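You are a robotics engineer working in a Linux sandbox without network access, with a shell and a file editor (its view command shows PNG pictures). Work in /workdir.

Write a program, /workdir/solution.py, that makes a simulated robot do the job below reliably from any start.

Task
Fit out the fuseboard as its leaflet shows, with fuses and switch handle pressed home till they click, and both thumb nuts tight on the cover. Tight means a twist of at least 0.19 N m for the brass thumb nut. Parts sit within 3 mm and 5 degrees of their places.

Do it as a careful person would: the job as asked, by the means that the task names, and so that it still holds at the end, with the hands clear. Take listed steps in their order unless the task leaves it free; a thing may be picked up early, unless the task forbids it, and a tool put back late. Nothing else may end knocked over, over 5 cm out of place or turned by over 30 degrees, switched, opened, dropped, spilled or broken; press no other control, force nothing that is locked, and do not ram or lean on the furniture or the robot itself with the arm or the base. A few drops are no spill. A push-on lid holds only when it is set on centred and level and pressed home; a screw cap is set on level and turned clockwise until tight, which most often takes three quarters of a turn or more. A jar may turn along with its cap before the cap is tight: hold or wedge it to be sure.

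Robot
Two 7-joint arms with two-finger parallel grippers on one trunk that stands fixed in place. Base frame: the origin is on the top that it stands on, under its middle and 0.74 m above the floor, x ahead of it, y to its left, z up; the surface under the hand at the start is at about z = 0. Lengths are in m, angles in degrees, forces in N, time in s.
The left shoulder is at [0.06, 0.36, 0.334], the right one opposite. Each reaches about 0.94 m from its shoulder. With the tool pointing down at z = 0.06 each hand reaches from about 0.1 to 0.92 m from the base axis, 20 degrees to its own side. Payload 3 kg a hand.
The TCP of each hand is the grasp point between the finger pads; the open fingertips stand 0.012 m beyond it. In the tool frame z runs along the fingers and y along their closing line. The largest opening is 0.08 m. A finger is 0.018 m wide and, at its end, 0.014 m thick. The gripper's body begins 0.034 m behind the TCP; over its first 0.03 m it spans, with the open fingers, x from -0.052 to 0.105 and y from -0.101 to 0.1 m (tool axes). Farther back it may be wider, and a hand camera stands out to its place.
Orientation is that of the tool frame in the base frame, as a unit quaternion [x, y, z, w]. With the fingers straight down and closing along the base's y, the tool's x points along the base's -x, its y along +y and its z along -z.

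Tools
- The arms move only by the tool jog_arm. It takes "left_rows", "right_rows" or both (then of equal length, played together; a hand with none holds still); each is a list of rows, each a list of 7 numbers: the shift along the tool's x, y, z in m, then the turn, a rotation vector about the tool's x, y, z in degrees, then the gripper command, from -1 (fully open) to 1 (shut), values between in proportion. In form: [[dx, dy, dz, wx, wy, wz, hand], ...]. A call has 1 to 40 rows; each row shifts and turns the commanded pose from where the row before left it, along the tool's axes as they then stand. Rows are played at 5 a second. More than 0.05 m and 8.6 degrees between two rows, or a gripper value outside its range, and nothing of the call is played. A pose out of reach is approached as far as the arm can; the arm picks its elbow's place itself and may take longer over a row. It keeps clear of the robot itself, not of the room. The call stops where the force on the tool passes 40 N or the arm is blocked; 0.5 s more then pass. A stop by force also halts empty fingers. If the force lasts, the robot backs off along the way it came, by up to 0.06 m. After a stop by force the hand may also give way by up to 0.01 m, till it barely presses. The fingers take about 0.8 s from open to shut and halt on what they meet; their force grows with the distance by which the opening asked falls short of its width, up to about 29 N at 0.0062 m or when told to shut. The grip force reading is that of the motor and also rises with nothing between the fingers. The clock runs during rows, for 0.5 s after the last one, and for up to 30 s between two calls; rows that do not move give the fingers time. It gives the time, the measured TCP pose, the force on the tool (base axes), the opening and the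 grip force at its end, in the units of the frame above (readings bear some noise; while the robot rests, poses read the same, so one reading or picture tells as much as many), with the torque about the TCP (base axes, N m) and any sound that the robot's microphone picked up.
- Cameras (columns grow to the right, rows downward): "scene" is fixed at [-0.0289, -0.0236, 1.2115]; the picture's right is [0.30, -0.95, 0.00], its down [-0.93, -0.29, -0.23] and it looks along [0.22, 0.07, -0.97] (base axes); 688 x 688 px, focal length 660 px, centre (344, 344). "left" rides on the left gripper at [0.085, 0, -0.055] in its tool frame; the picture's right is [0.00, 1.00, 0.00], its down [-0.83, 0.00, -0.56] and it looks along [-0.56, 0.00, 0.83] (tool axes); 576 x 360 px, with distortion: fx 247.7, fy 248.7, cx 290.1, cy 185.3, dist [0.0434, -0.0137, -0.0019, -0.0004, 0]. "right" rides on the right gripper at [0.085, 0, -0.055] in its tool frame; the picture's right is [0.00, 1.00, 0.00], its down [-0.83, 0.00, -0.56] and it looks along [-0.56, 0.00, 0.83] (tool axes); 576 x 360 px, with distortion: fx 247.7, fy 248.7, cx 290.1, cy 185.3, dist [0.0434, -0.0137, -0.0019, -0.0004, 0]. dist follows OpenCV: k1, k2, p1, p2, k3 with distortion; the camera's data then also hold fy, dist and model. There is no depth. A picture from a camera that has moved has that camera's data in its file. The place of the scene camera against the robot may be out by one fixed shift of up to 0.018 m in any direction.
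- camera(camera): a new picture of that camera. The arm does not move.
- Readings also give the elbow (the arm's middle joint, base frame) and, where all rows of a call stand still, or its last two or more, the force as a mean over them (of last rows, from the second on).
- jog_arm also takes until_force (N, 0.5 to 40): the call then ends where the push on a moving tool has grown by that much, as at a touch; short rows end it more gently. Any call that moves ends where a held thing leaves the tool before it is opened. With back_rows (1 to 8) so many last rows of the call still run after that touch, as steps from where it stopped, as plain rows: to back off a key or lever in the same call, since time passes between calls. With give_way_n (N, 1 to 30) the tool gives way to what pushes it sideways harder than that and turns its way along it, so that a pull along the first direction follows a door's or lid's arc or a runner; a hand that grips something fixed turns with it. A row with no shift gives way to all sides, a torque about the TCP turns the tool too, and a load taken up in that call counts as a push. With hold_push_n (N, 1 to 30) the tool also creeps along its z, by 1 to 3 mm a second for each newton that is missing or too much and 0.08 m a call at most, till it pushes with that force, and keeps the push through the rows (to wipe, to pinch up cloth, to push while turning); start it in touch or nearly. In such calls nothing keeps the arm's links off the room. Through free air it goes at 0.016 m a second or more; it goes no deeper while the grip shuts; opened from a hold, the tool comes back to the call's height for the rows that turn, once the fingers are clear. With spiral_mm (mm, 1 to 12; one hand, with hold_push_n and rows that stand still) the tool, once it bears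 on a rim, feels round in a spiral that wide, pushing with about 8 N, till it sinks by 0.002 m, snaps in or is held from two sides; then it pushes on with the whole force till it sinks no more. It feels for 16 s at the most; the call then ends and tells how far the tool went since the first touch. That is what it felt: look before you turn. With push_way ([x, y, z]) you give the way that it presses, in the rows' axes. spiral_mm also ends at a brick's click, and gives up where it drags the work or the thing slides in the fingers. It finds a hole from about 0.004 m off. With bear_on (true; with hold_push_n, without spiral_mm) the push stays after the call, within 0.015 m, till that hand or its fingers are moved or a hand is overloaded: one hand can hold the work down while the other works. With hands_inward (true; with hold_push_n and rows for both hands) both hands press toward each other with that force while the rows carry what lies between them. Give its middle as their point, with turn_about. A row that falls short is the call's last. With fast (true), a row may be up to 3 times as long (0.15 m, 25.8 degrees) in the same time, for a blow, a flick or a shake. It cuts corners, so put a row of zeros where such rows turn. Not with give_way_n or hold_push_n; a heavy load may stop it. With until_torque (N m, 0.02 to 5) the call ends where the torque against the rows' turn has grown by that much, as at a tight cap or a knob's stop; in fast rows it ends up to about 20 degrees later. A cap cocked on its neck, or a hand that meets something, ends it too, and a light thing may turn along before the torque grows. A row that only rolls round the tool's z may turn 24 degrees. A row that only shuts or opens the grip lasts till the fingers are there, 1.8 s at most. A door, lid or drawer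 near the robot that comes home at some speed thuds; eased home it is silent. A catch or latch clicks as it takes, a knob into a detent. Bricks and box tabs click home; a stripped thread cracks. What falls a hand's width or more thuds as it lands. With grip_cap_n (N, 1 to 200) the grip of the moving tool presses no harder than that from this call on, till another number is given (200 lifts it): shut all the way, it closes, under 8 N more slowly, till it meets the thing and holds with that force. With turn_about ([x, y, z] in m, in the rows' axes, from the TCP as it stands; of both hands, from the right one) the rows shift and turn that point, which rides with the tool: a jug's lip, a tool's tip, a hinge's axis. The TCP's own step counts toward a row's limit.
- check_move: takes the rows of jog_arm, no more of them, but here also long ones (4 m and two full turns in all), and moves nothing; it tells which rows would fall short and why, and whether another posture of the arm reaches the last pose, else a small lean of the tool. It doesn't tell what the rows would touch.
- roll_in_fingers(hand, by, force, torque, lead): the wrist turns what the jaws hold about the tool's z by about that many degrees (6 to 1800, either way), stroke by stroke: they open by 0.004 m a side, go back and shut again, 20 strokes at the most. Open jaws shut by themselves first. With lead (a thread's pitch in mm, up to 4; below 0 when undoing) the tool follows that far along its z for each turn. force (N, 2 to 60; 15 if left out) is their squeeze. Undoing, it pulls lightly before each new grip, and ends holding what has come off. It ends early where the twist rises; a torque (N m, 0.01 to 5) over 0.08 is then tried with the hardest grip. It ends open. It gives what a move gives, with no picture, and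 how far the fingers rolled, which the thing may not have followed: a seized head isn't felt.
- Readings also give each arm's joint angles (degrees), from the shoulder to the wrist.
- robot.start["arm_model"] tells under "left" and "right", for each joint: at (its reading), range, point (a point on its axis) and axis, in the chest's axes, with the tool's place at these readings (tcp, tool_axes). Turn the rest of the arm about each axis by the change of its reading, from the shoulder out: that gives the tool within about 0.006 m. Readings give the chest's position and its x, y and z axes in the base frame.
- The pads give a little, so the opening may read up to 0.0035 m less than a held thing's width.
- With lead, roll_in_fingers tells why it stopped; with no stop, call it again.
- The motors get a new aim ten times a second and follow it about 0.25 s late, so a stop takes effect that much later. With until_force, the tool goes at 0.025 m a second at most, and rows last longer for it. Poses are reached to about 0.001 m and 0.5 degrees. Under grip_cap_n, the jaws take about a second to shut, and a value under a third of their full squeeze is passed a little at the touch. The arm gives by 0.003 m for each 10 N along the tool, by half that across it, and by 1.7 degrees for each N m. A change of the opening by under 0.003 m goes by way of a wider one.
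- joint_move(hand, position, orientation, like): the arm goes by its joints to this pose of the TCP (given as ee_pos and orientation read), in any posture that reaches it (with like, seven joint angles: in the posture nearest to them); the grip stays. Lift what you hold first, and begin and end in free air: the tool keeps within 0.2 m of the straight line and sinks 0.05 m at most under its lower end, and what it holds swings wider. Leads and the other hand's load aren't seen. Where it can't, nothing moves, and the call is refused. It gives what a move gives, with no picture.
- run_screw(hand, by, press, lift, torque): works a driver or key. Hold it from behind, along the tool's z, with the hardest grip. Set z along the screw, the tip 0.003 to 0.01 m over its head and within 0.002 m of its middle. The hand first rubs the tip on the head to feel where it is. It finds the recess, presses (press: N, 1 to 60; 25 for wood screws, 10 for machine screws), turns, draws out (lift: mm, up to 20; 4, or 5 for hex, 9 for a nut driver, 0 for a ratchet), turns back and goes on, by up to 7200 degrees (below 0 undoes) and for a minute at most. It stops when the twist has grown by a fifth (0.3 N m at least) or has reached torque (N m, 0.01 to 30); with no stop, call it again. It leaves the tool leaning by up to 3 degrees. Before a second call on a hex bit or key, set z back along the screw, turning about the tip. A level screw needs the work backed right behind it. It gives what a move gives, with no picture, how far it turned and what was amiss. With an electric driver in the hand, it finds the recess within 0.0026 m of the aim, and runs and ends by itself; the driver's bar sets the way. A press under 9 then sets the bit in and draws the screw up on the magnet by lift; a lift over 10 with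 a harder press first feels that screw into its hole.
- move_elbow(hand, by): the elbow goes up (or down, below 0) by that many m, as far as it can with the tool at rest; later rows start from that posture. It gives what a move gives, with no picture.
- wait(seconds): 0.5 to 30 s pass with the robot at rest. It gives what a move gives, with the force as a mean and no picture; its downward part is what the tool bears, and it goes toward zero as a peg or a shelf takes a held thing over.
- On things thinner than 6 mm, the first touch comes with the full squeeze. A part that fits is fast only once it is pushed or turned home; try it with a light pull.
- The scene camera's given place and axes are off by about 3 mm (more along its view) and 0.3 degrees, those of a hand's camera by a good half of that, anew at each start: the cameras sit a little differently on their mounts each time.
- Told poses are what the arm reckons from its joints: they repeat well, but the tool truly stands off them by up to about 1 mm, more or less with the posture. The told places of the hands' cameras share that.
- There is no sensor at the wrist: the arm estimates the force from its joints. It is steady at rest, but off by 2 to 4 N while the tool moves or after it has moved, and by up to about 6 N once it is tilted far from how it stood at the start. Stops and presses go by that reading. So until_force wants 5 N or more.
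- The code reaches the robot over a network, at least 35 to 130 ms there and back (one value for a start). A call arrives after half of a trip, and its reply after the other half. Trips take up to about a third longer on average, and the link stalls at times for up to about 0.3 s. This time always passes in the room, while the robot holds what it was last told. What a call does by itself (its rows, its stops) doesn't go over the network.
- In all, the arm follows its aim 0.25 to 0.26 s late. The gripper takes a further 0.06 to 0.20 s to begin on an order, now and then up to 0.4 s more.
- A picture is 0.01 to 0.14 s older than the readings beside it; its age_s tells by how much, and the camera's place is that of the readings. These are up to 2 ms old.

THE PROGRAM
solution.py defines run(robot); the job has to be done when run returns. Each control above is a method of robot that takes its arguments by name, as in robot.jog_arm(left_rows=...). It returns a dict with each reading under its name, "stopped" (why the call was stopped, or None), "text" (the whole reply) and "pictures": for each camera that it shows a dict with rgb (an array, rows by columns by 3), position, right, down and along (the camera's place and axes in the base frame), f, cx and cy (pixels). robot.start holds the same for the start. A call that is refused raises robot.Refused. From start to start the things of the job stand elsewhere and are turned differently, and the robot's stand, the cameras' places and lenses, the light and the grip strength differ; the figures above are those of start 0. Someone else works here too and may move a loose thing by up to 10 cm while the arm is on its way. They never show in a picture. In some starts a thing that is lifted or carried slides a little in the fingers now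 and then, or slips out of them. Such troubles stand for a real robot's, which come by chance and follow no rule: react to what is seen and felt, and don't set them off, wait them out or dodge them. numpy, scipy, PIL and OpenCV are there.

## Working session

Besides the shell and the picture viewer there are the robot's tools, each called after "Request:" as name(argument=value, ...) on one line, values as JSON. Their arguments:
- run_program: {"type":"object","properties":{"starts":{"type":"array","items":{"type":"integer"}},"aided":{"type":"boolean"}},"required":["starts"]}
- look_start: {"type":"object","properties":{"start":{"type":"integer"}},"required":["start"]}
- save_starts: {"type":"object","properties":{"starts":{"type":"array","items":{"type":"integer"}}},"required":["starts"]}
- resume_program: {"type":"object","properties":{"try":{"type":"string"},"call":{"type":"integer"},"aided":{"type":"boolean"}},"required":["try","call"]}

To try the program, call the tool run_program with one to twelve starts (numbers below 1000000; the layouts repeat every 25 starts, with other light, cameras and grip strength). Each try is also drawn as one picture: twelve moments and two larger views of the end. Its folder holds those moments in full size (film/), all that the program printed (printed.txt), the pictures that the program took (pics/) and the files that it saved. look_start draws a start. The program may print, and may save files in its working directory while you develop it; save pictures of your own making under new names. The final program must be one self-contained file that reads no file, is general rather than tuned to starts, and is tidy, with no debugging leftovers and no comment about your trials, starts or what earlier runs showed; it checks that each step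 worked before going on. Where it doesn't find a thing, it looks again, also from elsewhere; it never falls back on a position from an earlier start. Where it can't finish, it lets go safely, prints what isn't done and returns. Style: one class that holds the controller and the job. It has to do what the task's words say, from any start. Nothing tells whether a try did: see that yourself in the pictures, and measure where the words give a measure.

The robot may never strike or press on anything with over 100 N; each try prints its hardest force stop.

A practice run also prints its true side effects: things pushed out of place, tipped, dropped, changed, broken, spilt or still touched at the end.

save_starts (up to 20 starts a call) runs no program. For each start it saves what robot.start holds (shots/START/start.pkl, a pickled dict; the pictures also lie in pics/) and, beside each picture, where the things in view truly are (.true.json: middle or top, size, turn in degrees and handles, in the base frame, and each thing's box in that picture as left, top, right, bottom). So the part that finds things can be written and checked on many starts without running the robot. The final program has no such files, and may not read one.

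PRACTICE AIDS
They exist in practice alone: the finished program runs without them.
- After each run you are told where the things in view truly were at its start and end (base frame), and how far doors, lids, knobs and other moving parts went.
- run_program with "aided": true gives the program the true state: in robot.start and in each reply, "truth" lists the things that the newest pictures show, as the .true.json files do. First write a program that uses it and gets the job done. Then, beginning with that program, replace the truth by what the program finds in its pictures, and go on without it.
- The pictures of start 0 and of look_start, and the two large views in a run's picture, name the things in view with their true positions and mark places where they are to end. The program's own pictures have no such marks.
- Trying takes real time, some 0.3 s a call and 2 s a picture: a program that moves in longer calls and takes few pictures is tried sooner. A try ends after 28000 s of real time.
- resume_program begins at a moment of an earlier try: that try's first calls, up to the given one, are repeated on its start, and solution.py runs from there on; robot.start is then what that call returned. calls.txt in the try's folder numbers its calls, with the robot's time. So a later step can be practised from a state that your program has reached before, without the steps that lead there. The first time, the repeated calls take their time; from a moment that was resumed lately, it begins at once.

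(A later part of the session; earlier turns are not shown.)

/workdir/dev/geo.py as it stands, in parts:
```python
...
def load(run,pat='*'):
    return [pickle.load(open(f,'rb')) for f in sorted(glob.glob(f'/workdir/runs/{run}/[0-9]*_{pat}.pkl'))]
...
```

Request:
run_program(starts=[16,17,18,19,20,21,22,23,24], aided=true)

```text
start 16: the program ran to its end; ended at 66 s after 38 calls; force stops 0; side effects: none; picture: runs/012_start16/film.png
truly, at the start (base frame, m): spare fuseboard middle [0.34, -0.094, 0.06], turned -88.0 degrees; red fuse shield middle [0.501, -0.21, 0.008], turned -37.0 degrees; blue fuse shield middle [0.159, -0.523, 0.008], turned 61.0 degrees; white fuse shield middle [0.506, -0.363, 0.008], turned 26.0 degrees; green fuse shield middle [0.395, -0.45, 0.008], turned -62.0 degrees; white fuse shield middle [0.467, -0.288, 0.008], turned -18.0 degrees; yellow fuse shield middle [0.241, -0.37, 0.008], turned 56.0 degrees; clear fuse cover middle [0.499, 0.283, 0.033], turned 129.0 degrees; red fuse carrier middle [0.164, 0.239, 0.02], turned 100.0 degrees; white fuse carrier middle [0.354, 0.189, 0.02], turned 92.0 degrees; green fuse carrier middle [0.469, 0.054, 0.02], turned -119.0 degrees; white fuse carrier middle [0.172, 0.112, 0.02], turned 33.0 degrees; yellow fuse carrier middle [0.427, 0.134, 0.02], turned 61.0 degrees; main switch handle middle [0.62, -0.383, 0.012], turned -151.0 degrees; brass thumb nut middle [0.358, -0.386, 0.007], turned 61.0 degrees; brass thumb nut middle [0.299, -0.513, 0.007], turned 26.0 degrees
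truly, at the end (base frame, m): spare fuseboard middle [0.34, -0.094, 0.06], turned -88.0 degrees; red fuse shield middle [0.501, -0.21, 0.008], turned -37.0 degrees; blue fuse shield middle [0.159, -0.523, 0.008], turned 61.0 degrees; white fuse shield middle [0.506, -0.363, 0.008], turned 26.0 degrees; green fuse shield middle [0.395, -0.45, 0.008], turned -62.0 degrees; white fuse shield middle [0.467, -0.288, 0.008], turned -18.0 degrees; yellow fuse shield middle [0.241, -0.37, 0.008], turned 56.0 degrees; clear fuse cover middle [0.499, 0.283, 0.033], turned 129.0 degrees; red fuse carrier middle [0.164, 0.239, 0.02], turned 100.0 degrees; blue fuse carrier middle [0.165, -0.03, 0.02], turned 92.0 degrees; white fuse carrier middle [0.354, 0.189, 0.02], turned 92.0 degrees; green fuse carrier middle [0.469, 0.054, 0.02], turned -119.0 degrees; white fuse carrier middle [0.172, 0.112, 0.02], turned 33.0 degrees; yellow fuse carrier middle [0.427, 0.134, 0.02], turned 61.0 degrees; main switch handle middle [0.62, -0.383, 0.012], turned -151.0 degrees; brass thumb nut middle [0.358, -0.386, 0.007], turned 61.0 degrees

start 17: the program ran to its end; ended at 64 s after 37 calls; force stops 0; side effects: none; picture: runs/012_start17/film.png
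truly, at the start (base frame, m): spare fuseboard middle [0.323, 0.111, 0.06], turned -97.0 degrees; red fuse shield middle [0.478, -0.101, 0.008], turned 34.0 degrees; blue fuse shield middle [0.511, -0.006, 0.008], turned -27.0 degrees; white fuse shield middle [0.21, -0.252, 0.008], turned -21.0 degrees; green fuse shield middle [0.596, -0.136, 0.008], turned 180.0 degrees; white fuse shield middle [0.379, -0.192, 0.008], turned 24.0 degrees; yellow fuse shield middle [0.589, -0.222, 0.008], turned -92.0 degrees; clear fuse cover middle [0.477, 0.298, 0.033], turned -92.0 degrees; red fuse carrier middle [0.619, 0.415, 0.02], turned 124.0 degrees; blue fuse carrier middle [0.547, 0.24, 0.02], turned -179.0 degrees; white fuse carrier middle [0.356, 0.396, 0.011], turned -139.0 degrees; green fuse carrier middle [0.192, 0.481, 0.02], turned -63.0 degrees; white fuse carrier middle [0.417, 0.568, 0.02], turned 178.0 degrees; yellow fuse carrier middle [0.361, 0.476, 0.011], turned 103.0 degrees; main switch handle middle [0.495, 0.089, 0.012], turned 165.0 degrees; brass thumb nut middle [0.22, -0.138, 0.007], turned -112.0 degrees
truly, at the end (base frame, m): spare fuseboard middle [0.323, 0.111, 0.06], turned -97.0 degrees; clear fuse cover middle [0.477, 0.298, 0.033], turned -92.0 degrees; white fuse carrier middle [0.356, 0.396, 0.011], turned -139.0 degrees; green fuse carrier middle [0.192, 0.481, 0.02], turned -63.0 degrees; white fuse carrier middle [0.417, 0.568, 0.02], turned 178.0 degrees; yellow fuse carrier middle [0.361, 0.476, 0.011], turned 103.0 degrees; white pizza box lid flap middle [0.29, -0.852, 0.002], turned to 0.0 degrees (shut 90.0, open 0.0); poaching cup middle [0.175, 0.965, 0.024], turned 5.0 degrees; white pizza box left lid wing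 middle [0.182, -0.962, 0.002], turned to 0.0 degrees (shut 90.0, open 0.0)
truly, parts that move: white pizza box lid flap turns from 90 (shut) to 0 (open) degrees: 0 at the start, 0 to 0 on the way, 0 at the end; white pizza box left lid wing turns from 90 (shut) to 0 (open) degrees: 0 at the start, 0 to 0 on the way, 0 at the end

start 18: the program ran to its end; ended at 58 s after 35 calls; force stops 0; side effects: none; picture: runs/012_start18/film.png
truly, at the start (base frame, m): spare fuseboard middle [0.346, 0.188, 0.06], turned -90.0 degrees; red fuse shield middle [0.368, -0.116, 0.008], turned -26.0 degrees; blue fuse shield middle [0.52, -0.021, 0.008], turned -133.0 degrees; white fuse shield middle [0.544, -0.176, 0.008], turned -75.0 degrees; green fuse shield middle [0.155, 0.015, 0.008], turned 53.0 degrees; white fuse shield middle [0.071, -0.108, 0.008], turned -17.0 degrees; yellow fuse shield middle [0.41, -0.248, 0.008], turned 98.0 degrees; clear fuse cover middle [0.449, 0.57, 0.033], turned -89.0 degrees; red fuse carrier middle [0.374, 0.576, 0.02], turned -176.0 degrees; blue fuse carrier middle [0.552, 0.216, 0.02], turned 14.0 degrees; green fuse carrier middle [0.127, 0.471, 0.02], turned -125.0 degrees; white fuse carrier middle [0.166, 0.235, 0.02], turned 32.0 degrees; yellow fuse carrier middle [0.198, 0.405, 0.02], turned 67.0 degrees; main switch handle middle [0.554, 0.156, 0.012], turned -165.0 degrees; brass thumb nut middle [0.517, -0.079, 0.007], turned -81.0 degrees; brass thumb nut middle [0.277, -0.22, 0.007], turned -9.0 degrees
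truly, at the end (base frame, m): spare fuseboard middle [0.346, 0.188, 0.06], turned -90.0 degrees; red fuse shield middle [0.368, -0.116, 0.008], turned -26.0 degrees; blue fuse shield middle [0.52, -0.021, 0.008], turned -133.0 degrees; white fuse shield middle [0.544, -0.176, 0.008], turned -75.0 degrees; green fuse shield middle [0.155, 0.015, 0.008], turned 53.0 degrees; white fuse shield middle [0.071, -0.108, 0.008], turned -17.0 degrees; yellow fuse shield middle [0.41, -0.248, 0.008], turned 98.0 degrees; clear fuse cover middle [0.449, 0.57, 0.033], turned -89.0 degrees; red fuse carrier middle [0.374, 0.576, 0.02], turned -176.0 degrees; blue fuse carrier middle [0.552, 0.216, 0.02], turned 14.0 degrees; white fuse carrier middle [0.294, 0.74, 0.02], turned 41.0 degrees; white fuse carrier middle [0.166, 0.235, 0.02], turned 32.0 degrees; yellow fuse carrier middle [0.198, 0.405, 0.02], turned 67.0 degrees; main switch handle middle [0.554, 0.156, 0.012], turned -165.0 degrees; brass thumb nut middle [0.517, -0.079, 0.007], turned -81.0 degrees; brass thumb nut middle [0.277, -0.22, 0.007], turned -9.0 degrees

start 19: the program ran to its end; ended at 64 s after 38 calls; force stops 0; side effects: none; picture: runs/012_start19/film.png
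truly, at the start (base frame, m): spare fuseboard middle [0.335, -0.1, 0.06], turned -90.0 degrees; red fuse shield middle [0.311, -0.371, 0.008], turned 100.0 degrees; blue fuse shield middle [0.203, -0.464, 0.008], turned 66.0 degrees; white fuse shield middle [0.204, -0.286, 0.008], turned -70.0 degrees; green fuse shield middle [0.388, -0.333, 0.008], turned -147.0 degrees; white fuse shield middle [0.299, -0.453, 0.008], turned -43.0 degrees; yellow fuse shield middle [0.491, -0.229, 0.008], turned -70.0 degrees; clear fuse cover middle [0.509, 0.28, 0.033], turned 19.0 degrees; red fuse carrier middle [0.183, 0.033, 0.02], turned -94.0 degrees; blue fuse carrier middle [0.185, -0.072, 0.02], turned 53.0 degrees; white fuse carrier middle [0.504, 0.136, 0.02], turned 100.0 degrees; green fuse carrier middle [0.142, 0.159, 0.02], turned 65.0 degrees; white fuse carrier middle [0.378, 0.119, 0.02], turned -66.0 degrees; yellow fuse carrier middle [0.425, 0.424, 0.02], turned 52.0 degrees; main switch handle middle [0.566, -0.328, 0.012], turned 48.0 degrees; brass thumb nut middle [0.52, -0.325, 0.007], turned -177.0 degrees
truly, at the end (base frame, m): spare fuseboard middle [0.335, -0.1, 0.06], turned -90.0 degrees; red fuse shield middle [0.311, -0.371, 0.008], turned 100.0 degrees; blue fuse shield middle [0.203, -0.464, 0.008], turned 66.0 degrees; white fuse shield middle [0.204, -0.286, 0.008], turned -70.0 degrees; white fuse shield middle [0.299, -0.453, 0.008], turned -43.0 degrees; yellow fuse shield middle [0.491, -0.229, 0.008], turned -70.0 degrees; clear fuse cover middle [0.509, 0.28, 0.033], turned 19.0 degrees; red fuse carrier middle [0.183, 0.033, 0.02], turned -94.0 degrees; blue fuse carrier middle [0.185, -0.072, 0.02], turned 53.0 degrees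; white fuse carrier middle [0.504, 0.136, 0.02], turned 100.0 degrees; green fuse carrier middle [0.142, 0.159, 0.02], turned 65.0 degrees; white fuse carrier middle [0.378, 0.119, 0.02], turned -66.0 degrees; yellow fuse carrier middle [0.425, 0.424, 0.02], turned 52.0 degrees; main switch handle middle [0.566, -0.328, 0.012], turned 48.0 degrees; brass thumb nut middle [0.52, -0.325, 0.007], turned -177.0 degrees; brass thumb nut middle [0.595, -0.459, 0.007], turned 90.0 degrees

start 20: the program ran to its end; ended at 63 s after 38 calls; force stops 0; side effects: none; picture: runs/012_start20/film.png
truly, at the start (base frame, m): spare fuseboard middle [0.285, -0.05, 0.06], turned -90.0 degrees; red fuse shield middle [0.335, -0.469, 0.008], turned -76.0 degrees; blue fuse shield middle [0.095, -0.041, 0.008], turned 44.0 degrees; white fuse shield middle [0.209, -0.303, 0.008], turned -14.0 degrees; green fuse shield middle [0.316, -0.4, 0.008], turned -174.0 degrees; white fuse shield middle [0.442, -0.094, 0.008], turned -163.0 degrees; yellow fuse shield middle [0.477, -0.184, 0.008], turned -22.0 degrees; clear fuse cover middle [0.343, 0.468, 0.033], turned 178.0 degrees; red fuse carrier middle [0.423, 0.127, 0.02], turned -82.0 degrees; blue fuse carrier middle [0.42, -0.006, 0.02], turned -52.0 degrees; white fuse carrier middle [0.096, 0.08, 0.02], turned 128.0 degrees; green fuse carrier middle [0.027, 0.155, 0.02], turned -21.0 degrees; white fuse carrier middle [0.406, 0.258, 0.02], turned -59.0 degrees; yellow fuse carrier middle [0.457, 0.374, 0.02], turned 140.0 degrees; main switch handle middle [0.515, -0.378, 0.012], turned 96.0 degrees; brass thumb nut middle [0.4, -0.378, 0.007], turned 20.0 degrees
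truly, at the end (base frame, m): spare fuseboard middle [0.285, -0.05, 0.06], turned -90.0 degrees; blue fuse shield middle [0.095, -0.041, 0.008], turned 44.0 degrees; white fuse shield middle [0.209, -0.303, 0.008], turned -14.0 degrees; green fuse shield middle [0.316, -0.4, 0.008], turned -174.0 degrees; white fuse shield middle [0.442, -0.094, 0.008], turned -163.0 degrees; yellow fuse shield middle [0.477, -0.184, 0.008], turned -22.0 degrees; clear fuse cover middle [0.343, 0.468, 0.033], turned 178.0 degrees; red fuse carrier middle [0.423, 0.127, 0.02], turned -82.0 degrees; blue fuse carrier middle [0.42, -0.006, 0.02], turned -52.0 degrees; white fuse carrier middle [0.096, 0.08, 0.02], turned 128.0 degrees; green fuse carrier middle [0.027, 0.155, 0.02], turned -21.0 degrees; white fuse carrier middle [0.406, 0.258, 0.02], turned -59.0 degrees; yellow fuse carrier middle [0.457, 0.374, 0.02], turned 140.0 degrees; main switch handle middle [0.515, -0.378, 0.012], turned 96.0 degrees; brass thumb nut middle [0.4, -0.378, 0.007], turned 20.0 degrees; brass thumb nut middle [0.151, -0.243, 0.007], turned -111.0 degrees

start 21: the program ran to its end; ended at 55 s after 36 calls; force stops 0; side effects: none; picture: runs/012_start21/film.png
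truly, at the start (base frame, m): spare fuseboard middle [0.237, 0.087, 0.06], turned -115.0 degrees; red fuse shield middle [0.24, -0.32, 0.008], turned 27.0 degrees; blue fuse shield middle [0.479, -0.085, 0.008], turned -86.0 degrees; white fuse shield middle [0.519, -0.244, 0.008], turned -177.0 degrees; green fuse shield middle [0.258, -0.197, 0.008], turned -19.0 degrees; white fuse shield middle [0.311, -0.295, 0.008], turned 108.0 degrees; yellow fuse shield middle [0.439, 0.056, 0.008], turned -145.0 degrees; clear fuse cover middle [0.404, 0.445, 0.033], turned -85.0 degrees; red fuse carrier middle [0.5, 0.11, 0.02], turned 16.0 degrees; blue fuse carrier middle [0.426, 0.27, 0.02], turned 52.0 degrees; green fuse carrier middle [0.494, 0.408, 0.02], turned 157.0 degrees; white fuse carrier middle [0.436, 0.195, 0.02], turned 139.0 degrees; yellow fuse carrier middle [0.216, 0.381, 0.011], turned -30.0 degrees; main switch handle middle [0.403, -0.348, 0.012], turned -74.0 degrees; brass thumb nut middle [0.651, -0.09, 0.007], turned -140.0 degrees; brass thumb nut middle [0.328, -0.176, 0.007], turned -146.0 degrees
truly, at the end (base frame, m): spare fuseboard middle [0.237, 0.087, 0.06], turned -115.0 degrees; red fuse shield middle [0.24, -0.32, 0.008], turned 27.0 degrees; blue fuse shield middle [0.479, -0.085, 0.008], turned -86.0 degrees; white fuse shield middle [0.519, -0.244, 0.008], turned -177.0 degrees; green fuse shield middle [0.258, -0.197, 0.008], turned -19.0 degrees; white fuse shield middle [0.311, -0.295, 0.008], turned 108.0 degrees; yellow fuse shield middle [0.439, 0.056, 0.008], turned -145.0 degrees; clear fuse cover middle [0.404, 0.445, 0.033], turned -85.0 degrees; red fuse carrier middle [0.5, 0.11, 0.02], turned 16.0 degrees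; blue fuse carrier middle [0.426, 0.27, 0.02], turned 52.0 degrees; white fuse carrier middle [0.147, 0.509, 0.02], turned 100.0 degrees; green fuse carrier middle [0.494, 0.408, 0.02], turned 157.0 degrees; white fuse carrier middle [0.436, 0.195, 0.02], turned 139.0 degrees; yellow fuse carrier middle [0.216, 0.381, 0.011], turned -30.0 degrees; main switch handle middle [0.403, -0.348, 0.012], turned -74.0 degrees; brass thumb nut middle [0.651, -0.09, 0.007], turned -140.0 degrees

start 22: the program ran to its end; ended at 57 s after 37 calls; force stops 0; side effects: none; picture: runs/012_start22/film.png
truly, at the start (base frame, m): spare fuseboard middle [0.275, -0.203, 0.06], turned 101.0 degrees; red fuse shield middle [0.172, -0.465, 0.008], turned -168.0 degrees; blue fuse shield middle [0.392, -0.656, 0.008], turned -95.0 degrees; white fuse shield middle [0.277, -0.541, 0.008], turned 176.0 degrees; green fuse shield middle [0.322, -0.444, 0.008], turned 161.0 degrees; white fuse shield middle [0.503, -0.432, 0.008], turned 68.0 degrees; yellow fuse shield middle [0.489, -0.293, 0.008], turned -74.0 degrees; clear fuse cover middle [0.402, 0.126, 0.033], turned -90.0 degrees; red fuse carrier middle [0.078, 0.072, 0.02], turned 152.0 degrees; blue fuse carrier middle [0.527, 0.152, 0.02], turned -23.0 degrees; white fuse carrier middle [0.169, 0.229, 0.02], turned 85.0 degrees; white fuse carrier middle [0.443, -0.037, 0.02], turned 87.0 degrees; main switch handle middle [0.53, -0.15, 0.012], turned 98.0 degrees; brass thumb nut middle [0.469, -0.199, 0.007], turned 102.0 degrees; brass thumb nut middle [0.264, -0.635, 0.007], turned -85.0 degrees; fuseboard leaflet middle [0.668, -0.214, 0.133], turned -90.0 degrees
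truly, at the end (base frame, m): spare fuseboard middle [0.275, -0.203, 0.06], turned 101.0 degrees; red fuse shield middle [0.172, -0.465, 0.008], turned -168.0 degrees; blue fuse shield middle [0.392, -0.656, 0.008], turned -95.0 degrees; white fuse shield middle [0.277, -0.541, 0.008], turned 176.0 degrees; green fuse shield middle [0.322, -0.444, 0.008], turned 161.0 degrees; white fuse shield middle [0.503, -0.432, 0.008], turned 68.0 degrees; yellow fuse shield middle [0.489, -0.293, 0.008], turned -74.0 degrees; clear fuse cover middle [0.402, 0.126, 0.033], turned -90.0 degrees; red fuse carrier middle [0.078, 0.072, 0.02], turned 152.0 degrees; blue fuse carrier middle [0.527, 0.152, 0.02], turned -23.0 degrees; white fuse carrier middle [0.443, -0.037, 0.02], turned 87.0 degrees; main switch handle middle [0.53, -0.15, 0.012], turned 98.0 degrees; brass thumb nut middle [0.469, -0.199, 0.007], turned 102.0 degrees; brass thumb nut middle [0.264, -0.635, 0.007], turned -85.0 degrees; poaching cup middle [0.175, 0.665, 0.024], turned 5.0 degrees; poacher lid middle [0.355, 0.71, 0.032], turned -90.0 degrees

start 23: the program ran to its end; ended at 60 s after 38 calls; force stops 0; side effects: none; picture: runs/012_start23/film.png
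truly, at the start (base frame, m): spare fuseboard middle [0.322, -0.082, 0.06], turned -179.0 degrees; red fuse shield middle [0.281, -0.212, 0.008], turned -126.0 degrees; blue fuse shield middle [0.337, -0.428, 0.008], turned 180.0 degrees; white fuse shield middle [0.277, -0.3, 0.008], turned -95.0 degrees; green fuse shield middle [0.21, -0.488, 0.008], turned -50.0 degrees; white fuse shield middle [0.475, -0.199, 0.008], turned -89.0 degrees; yellow fuse shield middle [0.143, -0.2, 0.008], turned 81.0 degrees; clear fuse cover middle [0.393, 0.17, 0.033], turned -97.0 degrees; red fuse carrier middle [0.559, 0.078, 0.02], turned -142.0 degrees; blue fuse carrier middle [0.295, 0.04, 0.028], turned -90.0 degrees; white fuse carrier middle [0.1, 0.176, 0.02], turned -56.0 degrees; green fuse carrier middle [0.473, 0.203, 0.02], turned -168.0 degrees; white fuse carrier middle [0.2, 0.206, 0.02], turned -146.0 degrees; yellow fuse carrier middle [0.199, 0.043, 0.02], turned -110.0 degrees; main switch handle middle [0.594, -0.602, 0.012], turned -174.0 degrees; brass thumb nut middle [0.151, -0.566, 0.007], turned -112.0 degrees
truly, at the end (base frame, m): spare fuseboard middle [0.322, -0.082, 0.06], turned -179.0 degrees; red fuse shield middle [0.281, -0.212, 0.008], turned -126.0 degrees; blue fuse shield middle [0.337, -0.428, 0.008], turned 180.0 degrees; white fuse shield middle [0.277, -0.3, 0.008], turned -95.0 degrees; green fuse shield middle [0.21, -0.488, 0.008], turned -50.0 degrees; white fuse shield middle [0.475, -0.199, 0.008], turned -89.0 degrees; yellow fuse shield middle [0.143, -0.2, 0.008], turned 81.0 degrees; clear fuse cover middle [0.393, 0.17, 0.033], turned -97.0 degrees; red fuse carrier middle [0.559, 0.078, 0.02], turned -142.0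 degrees; blue fuse carrier middle [0.295, 0.04, 0.028], turned -90.0 degrees; white fuse carrier middle [0.1, 0.176, 0.02], turned -56.0 degrees; green fuse carrier middle [0.473, 0.203, 0.02], turned -168.0 degrees; white fuse carrier middle [0.2, 0.206, 0.02], turned -146.0 degrees; yellow fuse carrier middle [0.199, 0.043, 0.02], turned -110.0 degrees; main switch handle middle [0.594, -0.602, 0.012], turned -174.0 degrees; brass thumb nut middle [0.151, -0.566, 0.007], turned -112.0 degrees

start 24: the program ran to its end; ended at 60 s after 37 calls; force stops 0; side effects: none; picture: runs/012_start24/film.png
truly, at the start (base frame, m): spare fuseboard middle [0.335, -0.188, 0.06], turned -87.0 degrees; red fuse shield middle [0.388, -0.571, 0.008], turned -161.0 degrees; blue fuse shield middle [0.587, -0.475, 0.008], turned -140.0 degrees; white fuse shield middle [0.502, -0.408, 0.008], turned -51.0 degrees; green fuse shield middle [0.367, -0.486, 0.008], turned 86.0 degrees; white fuse shield middle [0.527, -0.269, 0.008], turned 130.0 degrees; yellow fuse shield middle [0.243, -0.435, 0.008], turned -135.0 degrees; clear fuse cover middle [0.504, -0.086, 0.033], turned 74.0 degrees; red fuse carrier middle [0.194, -0.166, 0.02], turned -2.0 degrees; blue fuse carrier middle [0.402, 0.067, 0.02], turned 147.0 degrees; white fuse carrier middle [0.382, 0.203, 0.02], turned 31.0 degrees; green fuse carrier middle [0.107, 0.146, 0.02], turned -108.0 degrees; main switch handle middle [0.222, -0.545, 0.012], turned 6.0 degrees; brass thumb nut middle [0.41, -0.423, 0.007], turned -11.0 degrees; brass thumb nut middle [0.315, -0.414, 0.007], turned 80.0 degrees; fuseboard leaflet middle [0.698, -0.184, 0.133], turned -90.0 degrees
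truly, at the end (base frame, m): spare fuseboard middle [0.335, -0.188, 0.06], turned -87.0 degrees; red fuse shield middle [0.388, -0.571, 0.008], turned -161.0 degrees; blue fuse shield middle [0.587, -0.475, 0.008], turned -140.0 degrees; white fuse shield middle [0.502, -0.408, 0.008], turned -51.0 degrees; green fuse shield middle [0.367, -0.486, 0.008], turned 86.0 degrees; white fuse shield middle [0.527, -0.269, 0.008], turned 130.0 degrees; yellow fuse shield middle [0.243, -0.435, 0.008], turned -135.0 degrees; clear fuse cover middle [0.504, -0.086, 0.033], turned 74.0 degrees; red fuse carrier middle [0.194, -0.166, 0.02], turned -2.0 degrees; blue fuse carrier middle [0.402, 0.067, 0.02], turned 147.0 degrees; white fuse carrier middle [0.382, 0.203, 0.02], turned 31.0 degrees; green fuse carrier middle [0.107, 0.146, 0.02], turned -108.0 degrees; white fuse carrier middle [0.223, 0.268, 0.02], turned 112.0 degrees; main switch handle middle [0.222, -0.545, 0.012], turned 6.0 degrees; brass thumb nut middle [0.41, -0.423, 0.007], turned -11.0 degrees; brass thumb nut middle [0.315, -0.414, 0.007], turned 80.0 degrees
```

```bash
cd /workdir; grep -l -E 'refused|no clear' runs/01[12]*/log.txt; grep -h -E 'refused|no clear' runs/01[012]*/log.txt runs/010*/printed.txt | head; cat > dev/data.py <<'EOF'
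import pickle,glob,json,numpy as np
def rundir(i): return sorted(glob.glob(f'/workdir/runs/01[012]_start{i}'))[0]
def shots(i,pat='*'): return [pickle.load(open(f,'rb')) for f in sorted(glob.glob(rundir(i)+f'/[0-9]*_{pat}.pkl'))]
def truth(i):
    out=[]
    L=[t for p in shots(i) for t in p['truth'] or []]+pickle.load(open(rundir(i)+'/start.pk','rb'))['truth']
    for t in L:
        if 'size' in t and not any(u['name']==t['name'] and np.linalg.norm(np.subtract(u['centre'],t['centre']))<.01 for u in out): out.append(t)
    return out
EOF
python3 - <<'EOF'
import sys; sys.path.insert(0,'/workdir/dev')
from data import *
for i in range(25):
    T=truth(i); n=lambda k:sum(k in t['name'] for t in T)
    odd=[(t['name'].split()[0],t['centre'],t['yaw'],t['tilt']) for t in T if 'fuse ' in t['name'] and 'rest' not in t['name'] and (t['tilt']>2 or t['foot_top_z'][0]>.002)]
    lf=[(t['centre'][:2],t['yaw']) for t in T if 'fuseboard leaflet' in t['name']]; rs=[(t['centre'][:2],t['yaw']) for t in T if 'rest' in t['name']]
    print(i,n('shield'),n('carrier'),n('thumb'),n('switch'),n('cover'),lf,rs,odd)
EOF
```

```text
0 6 6 2 1 1 [] [] []
1 6 6 2 1 1 [([0.644, 0.0], -90.0)] [([0.245, 0.34], -90.0)] [('yellow', [0.179, 0.257, 0.011], -25.0, 97)]
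2 6 6 1 1 1 [] [] [('yellow', [0.346, 0.109, 0.022], 111.0, 95)]
3 6 6 1 1 1 [] [] []
4 6 6 2 1 1 [] [] [('green', [0.086, 0.488, 0.011], -32.0, 97)]
5 6 6 1 1 1 [] [] [('blue', [0.255, 0.359, 0.011], -124.0, 97)]
6 6 6 2 1 1 [] [] [('green', [0.193, 0.405, 0.028], 97.0, 0)]
7 6 6 2 1 1 [] [] []
8 6 6 1 1 1 [] [] []
9 6 6 1 1 1 [([0.688, 0.189], -88.0)] [([0.32, 0.525], -92.0)] [('red', [0.261, 0.429, 0.011], -140.0, 97)]
10 6 6 1 1 1 [] [] []
11 6 6 2 1 1 [([0.694, -0.1], -90.0)] [([0.315, 0.23], -98.0)] [('green', [0.274, 0.133, 0.028], 82.0, 0)]
12 6 6 1 1 1 [] [] []
13 6 6 2 1 1 [([0.618, -0.029], -90.0)] [([0.245, 0.29], -90.0)] []
14 6 6 2 1 1 [] [] [('yellow', [0.21, 0.089, 0.011], -93.0, 97)]
15 6 6 2 1 1 [([0.687, -0.105], -92.0)] [([0.295, 0.24], -90.0)] []
16 6 6 2 1 1 [] [] []
17 6 6 1 1 1 [] [] [('white', [0.356, 0.396, 0.011], -139.0, 97), ('yellow', [0.361, 0.476, 0.011], 103.0, 97)]
18 6 6 2 1 1 [] [] []
19 6 6 2 1 1 [] [] []
20 6 6 1 1 1 [] [] []
21 6 6 2 1 1 [] [] [('yellow', [0.216, 0.381, 0.011], -30.0, 97)]
22 6 6 2 1 1 [([0.668, -0.214], -90.0)] [([0.295, 0.14], -90.0)] []
23 6 6 1 1 1 [] [] [('blue', [0.295, 0.04, 0.028], -90.0, 0)]
24 6 6 2 1 1 [([0.698, -0.184], -90.0)] [] []
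```

```bash
cd /workdir; ls; ls src dev tmp | head -100; cat src/a_head.py
```

```text
dev
pics
runs
shots
solution.py
src
start0
tmp
dev:
base.py
data.py
e1.py
e2.py
e3.py
e4.py
e5.py
e6.py
geo.py
kin0.py
measure.py

src:
a_head.py

tmp:
M.pkl
a.png
b.png
ba.py
c.png
fake.py
h.png
lay.png
m0.png
m1.png
m1.py
m2.png
m2.py
m3.png
m3.py
m4.png
mm.py
mont.py
n.png
o1.py
o2.py
offL.npy
ov.py
pk.py
pole.py
qb.pkl
qb2.pkl
reach.py
s.png
tr.py
tr2.py
v.png
"""Fits out the fuseboard: shields, fuse carriers, switch handle, cover and thumb nuts.

The hand cameras find every thing by fitting its known shape to the edges in their pictures. Grasps and
paths are planned against boxes that stand for the things and the robot. Each part is measured in the
fingers, against the board in the same picture, just before it is seated.
Lengths are in metres, except in the tables of shapes, which are in millimetres.
"""
from itertools import product
from types import SimpleNamespace

import cv2
import numpy as np
from scipy.spatial import ConvexHull
from scipy.spatial.transform import Rotation

MM = 0.001
HANDS = ("left", "right")


# ---------------------------------------------------------------- frames

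def frame(rotation=np.eye(3), position=(0, 0, 0)):
    """A 4 x 4 pose, or a stack of them."""
    shape = np.broadcast_shapes(np.shape(rotation)[:-2], np.shape(position)[:-1])
    pose = np.zeros(shape + (4, 4))
    pose[..., :3, :3], pose[..., :3, 3], pose[..., 3, 3] = rotation, position, 1
    return pose


def shift(x=0.0, y=0.0, z=0.0):
    return frame(position=np.stack(np.broadcast_arrays(x, y, z), -1))


def turn(axis, degrees):
    vector = np.radians(degrees)[..., None] * np.eye(3)["xyz".index(axis)]
    return frame(Rotation.from_rotvec(vector).as_matrix())


def twist(six):
    """The pose for a shift and a rotation vector."""
    return frame(Rotation.from_rotvec(six[3:]).as_matrix(), six[:3])


def inverse(pose):
    back = np.swapaxes(pose[..., :3, :3], -1, -2)
    return frame(back, -(back @ pose[..., :3, 3:])[..., 0])


def apply(pose, points):
    return points @ np.swapaxes(pose[..., :3, :3], -1, -2) + pose[..., None, :3, 3]


def unit(vectors):
    return vectors / np.maximum(np.linalg.norm(vectors, axis=-1, keepdims=True), 1e-12)


def apart(a, b):
    return np.linalg.norm(a[..., :3, 3] - b[..., :3, 3], axis=-1)


def angle(a, b):
    trace = (a[..., :3, :3] * b[..., :3, :3]).sum((-1, -2))
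    return np.degrees(np.arccos(np.clip((trace - 1) / 2, -1, 1)))


def lean(pose):
    """How far the pose's z axis is from upright, in degrees."""
    return np.degrees(np.arccos(np.clip(pose[..., 2, 2], -1, 1)))


def heading(pose):
    return np.degrees(np.arctan2(pose[..., 1, 0], pose[..., 0, 0]))


def pointing_down(position, yaw, pitch=0.0):
    """A tool pose; a positive pitch raises the camera's side of the hand."""
    return frame(position=position) @ turn("z", yaw) @ turn("y", 180.0 + np.asarray(pitch))


# ---------------------------------------------------------------- collision boxes

def box(x, y, z, radius=0.0, pose=np.eye(4)):
    """A box over three ranges in mm, grown by a radius: its pose (4 rows) and its sizes (last row)."""
    ranges = np.array([x, y, z], float) * MM
    sizes = np.append(abs(ranges[:, 1] - ranges[:, 0]) / 2, radius * MM)
    return np.vstack([pose @ shift(*ranges.mean(1)), sizes])


def capsule(start, end, radius):
    along = unit(end - start)
    across = unit(np.cross(along, [0.31, 0.59, 0.17]))
    pose = frame(np.column_stack([across, np.cross(along, across), along]), start)
    return box((0, 0), (0, 0), (0, np.linalg.norm(end - start) / MM), radius, pose)


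def moved(pose, boxes):
    """The boxes carried by a pose, or by each of a stack of poses."""
    poses = pose[..., None, :, :] @ boxes[..., :4, :]
    return np.concatenate([poses, np.broadcast_to(boxes[..., 4:, :], poses.shape[:-2] + (1, 4))], -2)


def box_gaps(a, b):
    """A tight lower bound on the distance within each pair of boxes, from their separating axes."""
    between = inverse(a[:, :4]) @ b[:, :4]
    axes, offset, size_a, size_b = between[:, :3, :3], between[:, :3, 3], a[:, 4, :3], b[:, 4, :3]
    span = abs(axes)
    faces_a = abs(offset) - size_a - np.einsum("nij,nj->ni", span, size_b)
    faces_b = abs(np.einsum("nij,ni->nj", axes, offset)) - size_b - np.einsum("nij,ni->nj", span, size_a)
    one, two = [1, 2, 0], [2, 0, 1]
    edges = (abs(offset[:, two, None] * axes[:, one] - offset[:, one, None] * axes[:, two])
             - size_a[:, one, None] * span[:, two] - size_a[:, two, None] * span[:, one]
             - size_b[:, None, one] * span[:, :, two] - size_b[:, None, two] * span[:, :, one])
    sine = np.sqrt(np.maximum(1 - axes ** 2, 1e-9))
    gaps = np.where(sine > 0.05, edges / sine, -1).max((1, 2))
    for faces in (faces_a, faces_b):
        gaps = np.maximum(gaps, np.linalg.norm(np.maximum(faces, 0), axis=1) + np.minimum(faces.max(1), 0))
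    return gaps - a[:, 4, 3] - b[:, 4, 3]


def clearance(movers, obstacles, enough=0.03):
    """For each set of boxes in a stack, its least distance from the obstacles, capped at enough."""
    flat = movers.reshape(-1, 5, 4)
    outside = abs(apply(inverse(obstacles[:, :4]), flat[:, :3, 3])) - obstacles[:, None, 4, :3]
    rough = np.linalg.norm(np.maximum(outside, 0), axis=2) - obstacles[:, 4, 3:]
    fixed, moving = np.nonzero(rough < np.linalg.norm(flat[:, 4, :3], axis=1) + flat[:, 4, 3] + enough)
    least = np.full(len(flat), float(enough))
    np.minimum.at(least, moving, box_gaps(flat[moving], obstacles[fixed]))
    return least.reshape(movers.shape[:-2]).min(-1)


CAMERA_MOUNT = shift(0.085, 0, -0.055) @ turn("y", -34.17) @ turn("z", 90.0)
TABLE = np.array([box((-2000, 2000), (-2000, 2000), (-500, 0))])
MAST = np.array([box((0, 0), (0, 0), (-50, 40), 53), box((-120, 78), (-29, 29), (84, 108)),
                 capsule(np.array([0, 0, 0.1]), np.array([-0.21, 0, 1.0]), 20)])


def hand_boxes(opening):
    """The hand in the tool frame; the first two boxes are the fingertips."""
    inner = opening / MM / 2
    tips = [box((-9, 9), (side * inner, side * (inner + 14)), (-6, 12)) for side in (1, -1)]
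    fingers = [box((-10.5, 10.5), (side * inner, side * (inner + 27)), (-34, -6)) for side in (1, -1)]
    return np.array(tips + fingers + [
        box((-17, 17), (-96, 96), (-60, -39), 5), box((-22, 22), (-93, 93), (-100, -55), 9),
        box((-52, -27), (-16, 16), (-90, -44)), box((20, 90), (-8, 8), (-105, -62)),
        box((-14, 14), (-13, 13), (-26, 0), pose=CAMERA_MOUNT),
        box((0, 0), (0, 0), (-250, -140), 48), box((-45, 30), (-62, 62), (-130, -125), 20)])


# ---------------------------------------------------------------- arm kinematics

REST_POSTURE = np.radians([0, -25, 0, 140, 0, 65, -45])


def arm_chain(model, chest):
    """The joints of an arm, and capsules for its links with the joint that carries each."""
    point, axis = np.array(model["point"]) + chest, unit(np.array(model["axis"]))
    skew = np.cross(np.eye(3), axis[:, None])
    forearm = axis[4] * np.sign(axis[4] @ (point[4] - point[3]))
    foot = point[0] * [1, 1, 0]
    links = [(0, capsule(point[1] - 0.07 * axis[1], point[1] + 0.07 * axis[1], 62)),
             (1, capsule(point[1], point[2], 62)),
             (2, capsule(point[3] - 0.06 * axis[3], point[3] + 0.06 * axis[3], 62)),
             (4, capsule(point[4] - 0.36 * forearm, point[4] - 0.2 * forearm, 60)),
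             (4, capsule(point[4] - 0.2 * forearm + 0.04 * axis[5], point[4] + 0.075 * axis[5], 48)),
             (4, capsule(point[4] - 0.005 * axis[5], point[4] + 0.075 * axis[5], 52))]
    base = [box((0, 0), (0, 0), (-50, 60), 72, shift(*foot)), capsule(foot, point[0], 60),
            box((-140, -20), (-80, 80), (0, 20), 14, shift(*foot)), box((-70, 0), (0, 0), (0, 45), 70, shift(*foot))]
    return SimpleNamespace(
        point=point, axis=axis, skew=skew, at=np.radians(model["at"]), limits=np.radians(model["range"]),
        tool=frame(Rotation.from_matrix(np.transpose(model["tool_axes"])).as_matrix(), model["tcp"] + chest),
        carriers=[joint for joint, _ in links], links=np.array([link for _, link in links]), base=np.array(base))


def joint_motions(arm, postures):
    """How each link has moved from where the arm's model has it."""
    change = (postures - arm.at)[..., None, None]
    rotation = np.eye(3) + np.sin(change) * arm.skew + (1 - np.cos(change)) * (arm.skew @ arm.skew)
    motions = frame(rotation, arm.point - (rotation @ arm.point[..., None])[..., 0])
    for joint in range(1, 7):
        motions[:, joint] = motions[:, joint - 1] @ motions[:, joint]
    return motions


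def tool_poses(arm, postures):
    return joint_motions(arm, postures)[:, 6] @ arm.tool


def link_boxes(arm, postures):
    return moved(joint_motions(arm, postures)[:, arm.carriers], arm.links[:, None])[:, :, 0]


def solve_postures(arm, targets, seeds, rounds=30):
    """Damped least squares from each seed to its target; gives the postures and which of them got there."""
    postures = seeds.copy()
    for _ in range(rounds):
        motions = joint_motions(arm, postures)
        tools = motions[:, 6] @ arm.tool
        points = apply(motions, arm.point[:, None])[:, :, 0]
        axes = (motions[..., :3, :3] @ arm.axis[..., None])[..., 0]
        swing = targets[..., :3, :3] @ tools[:, :3, :3].transpose(0, 2, 1)
        sine = (swing - swing.transpose(0, 2, 1))[:, [2, 0, 1], [1, 2, 0]]
        error = np.hstack([targets[..., :3, 3] - tools[:, :3, 3],
                           0.3 * unit(sine) * np.radians(angle(targets, tools))[:, None]])
        size = np.linalg.norm(error, axis=1)
        rates = np.concatenate([np.cross(axes, tools[:, None, :3, 3] - points), 0.3 * axes], 2)
        room = np.minimum(postures - arm.limits[:, 0], arm.limits[:, 1] - postures)
        weighted = rates * np.clip(room / 0.3, 0.02, 1)[..., None]
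        damping = (2e-6 + 0.05 * size ** 2)[:, None, None] * np.eye(6)
        step = (weighted @ np.linalg.solve(rates.transpose(0, 2, 1) @ weighted + damping, error[..., None]))[..., 0]
        step /= np.maximum(1, abs(step).max(1, keepdims=True) / 0.5)
        postures = np.clip(postures + step, arm.limits[:, 0] + 0.035, arm.limits[:, 1] - 0.035)
    return postures, size < 0.0005


def seed_postures(arm, target):
    """Postures that face the target, with the elbow and the wrist swung various ways."""
    offset = target[:3, 3] - arm.point[0]
    facing = np.arctan2(offset[1], offset[0]) * arm.axis[0, 2]
    seeds = np.radians([[-swing, 5, swing, 150, roll, 30, -45] for swing in (0, -40, 40, -80, 80)
                        for roll in ((0, -130, 130) if abs(swing) < 50 else (0,))])
    seeds[:, 0] += facing
    spins = np.radians(np.arange(-195, 110, 30))
    spun = np.repeat(seeds[:, None], len(spins), 1)
    spun[..., 6] = spins
    misfit = angle(tool_poses(arm, spun.reshape(-1, 7)), target).reshape(len(seeds), -1)
    return spun[np.arange(len(seeds)), misfit.argmin(1)]


def awkwardness(arm, postures):
    """Grows away from the rest posture, near a joint's end and near a straight wrist."""
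    room = np.minimum(postures - arm.limits[:, 0], arm.limits[:, 1] - postures)
    return ((postures - REST_POSTURE) ** 2 @ [0.02, 0.1, 0.3, 0.02, 0.25, 0.05, 0.05]
            + (np.maximum(1 - room / 0.2, 0) ** 2).sum(-1) * 2 + 3 * np.exp(-(postures[..., 5] / 0.25) ** 2))


def own_clearance(arm, postures, hand):
    """How far the hand and the wrist stay from the rest of their own arm."""
    links = link_boxes(arm, postures)
    outer = np.concatenate([moved(tool_poses(arm, postures), hand[4:]), links[:, 4:]], 1)
    pairs = np.array(list(product(range(outer.shape[1]), (0, 1))) + [(1, 3), (1, 4), (4, 3), (4, 4)])
    gaps = box_gaps(outer[:, pairs[:, 0]].reshape(-1, 5, 4), links[:, pairs[:, 1]].reshape(-1, 5, 4))
    return np.minimum(gaps.reshape(len(postures), -1).min(1), clearance(outer, arm.base))
```

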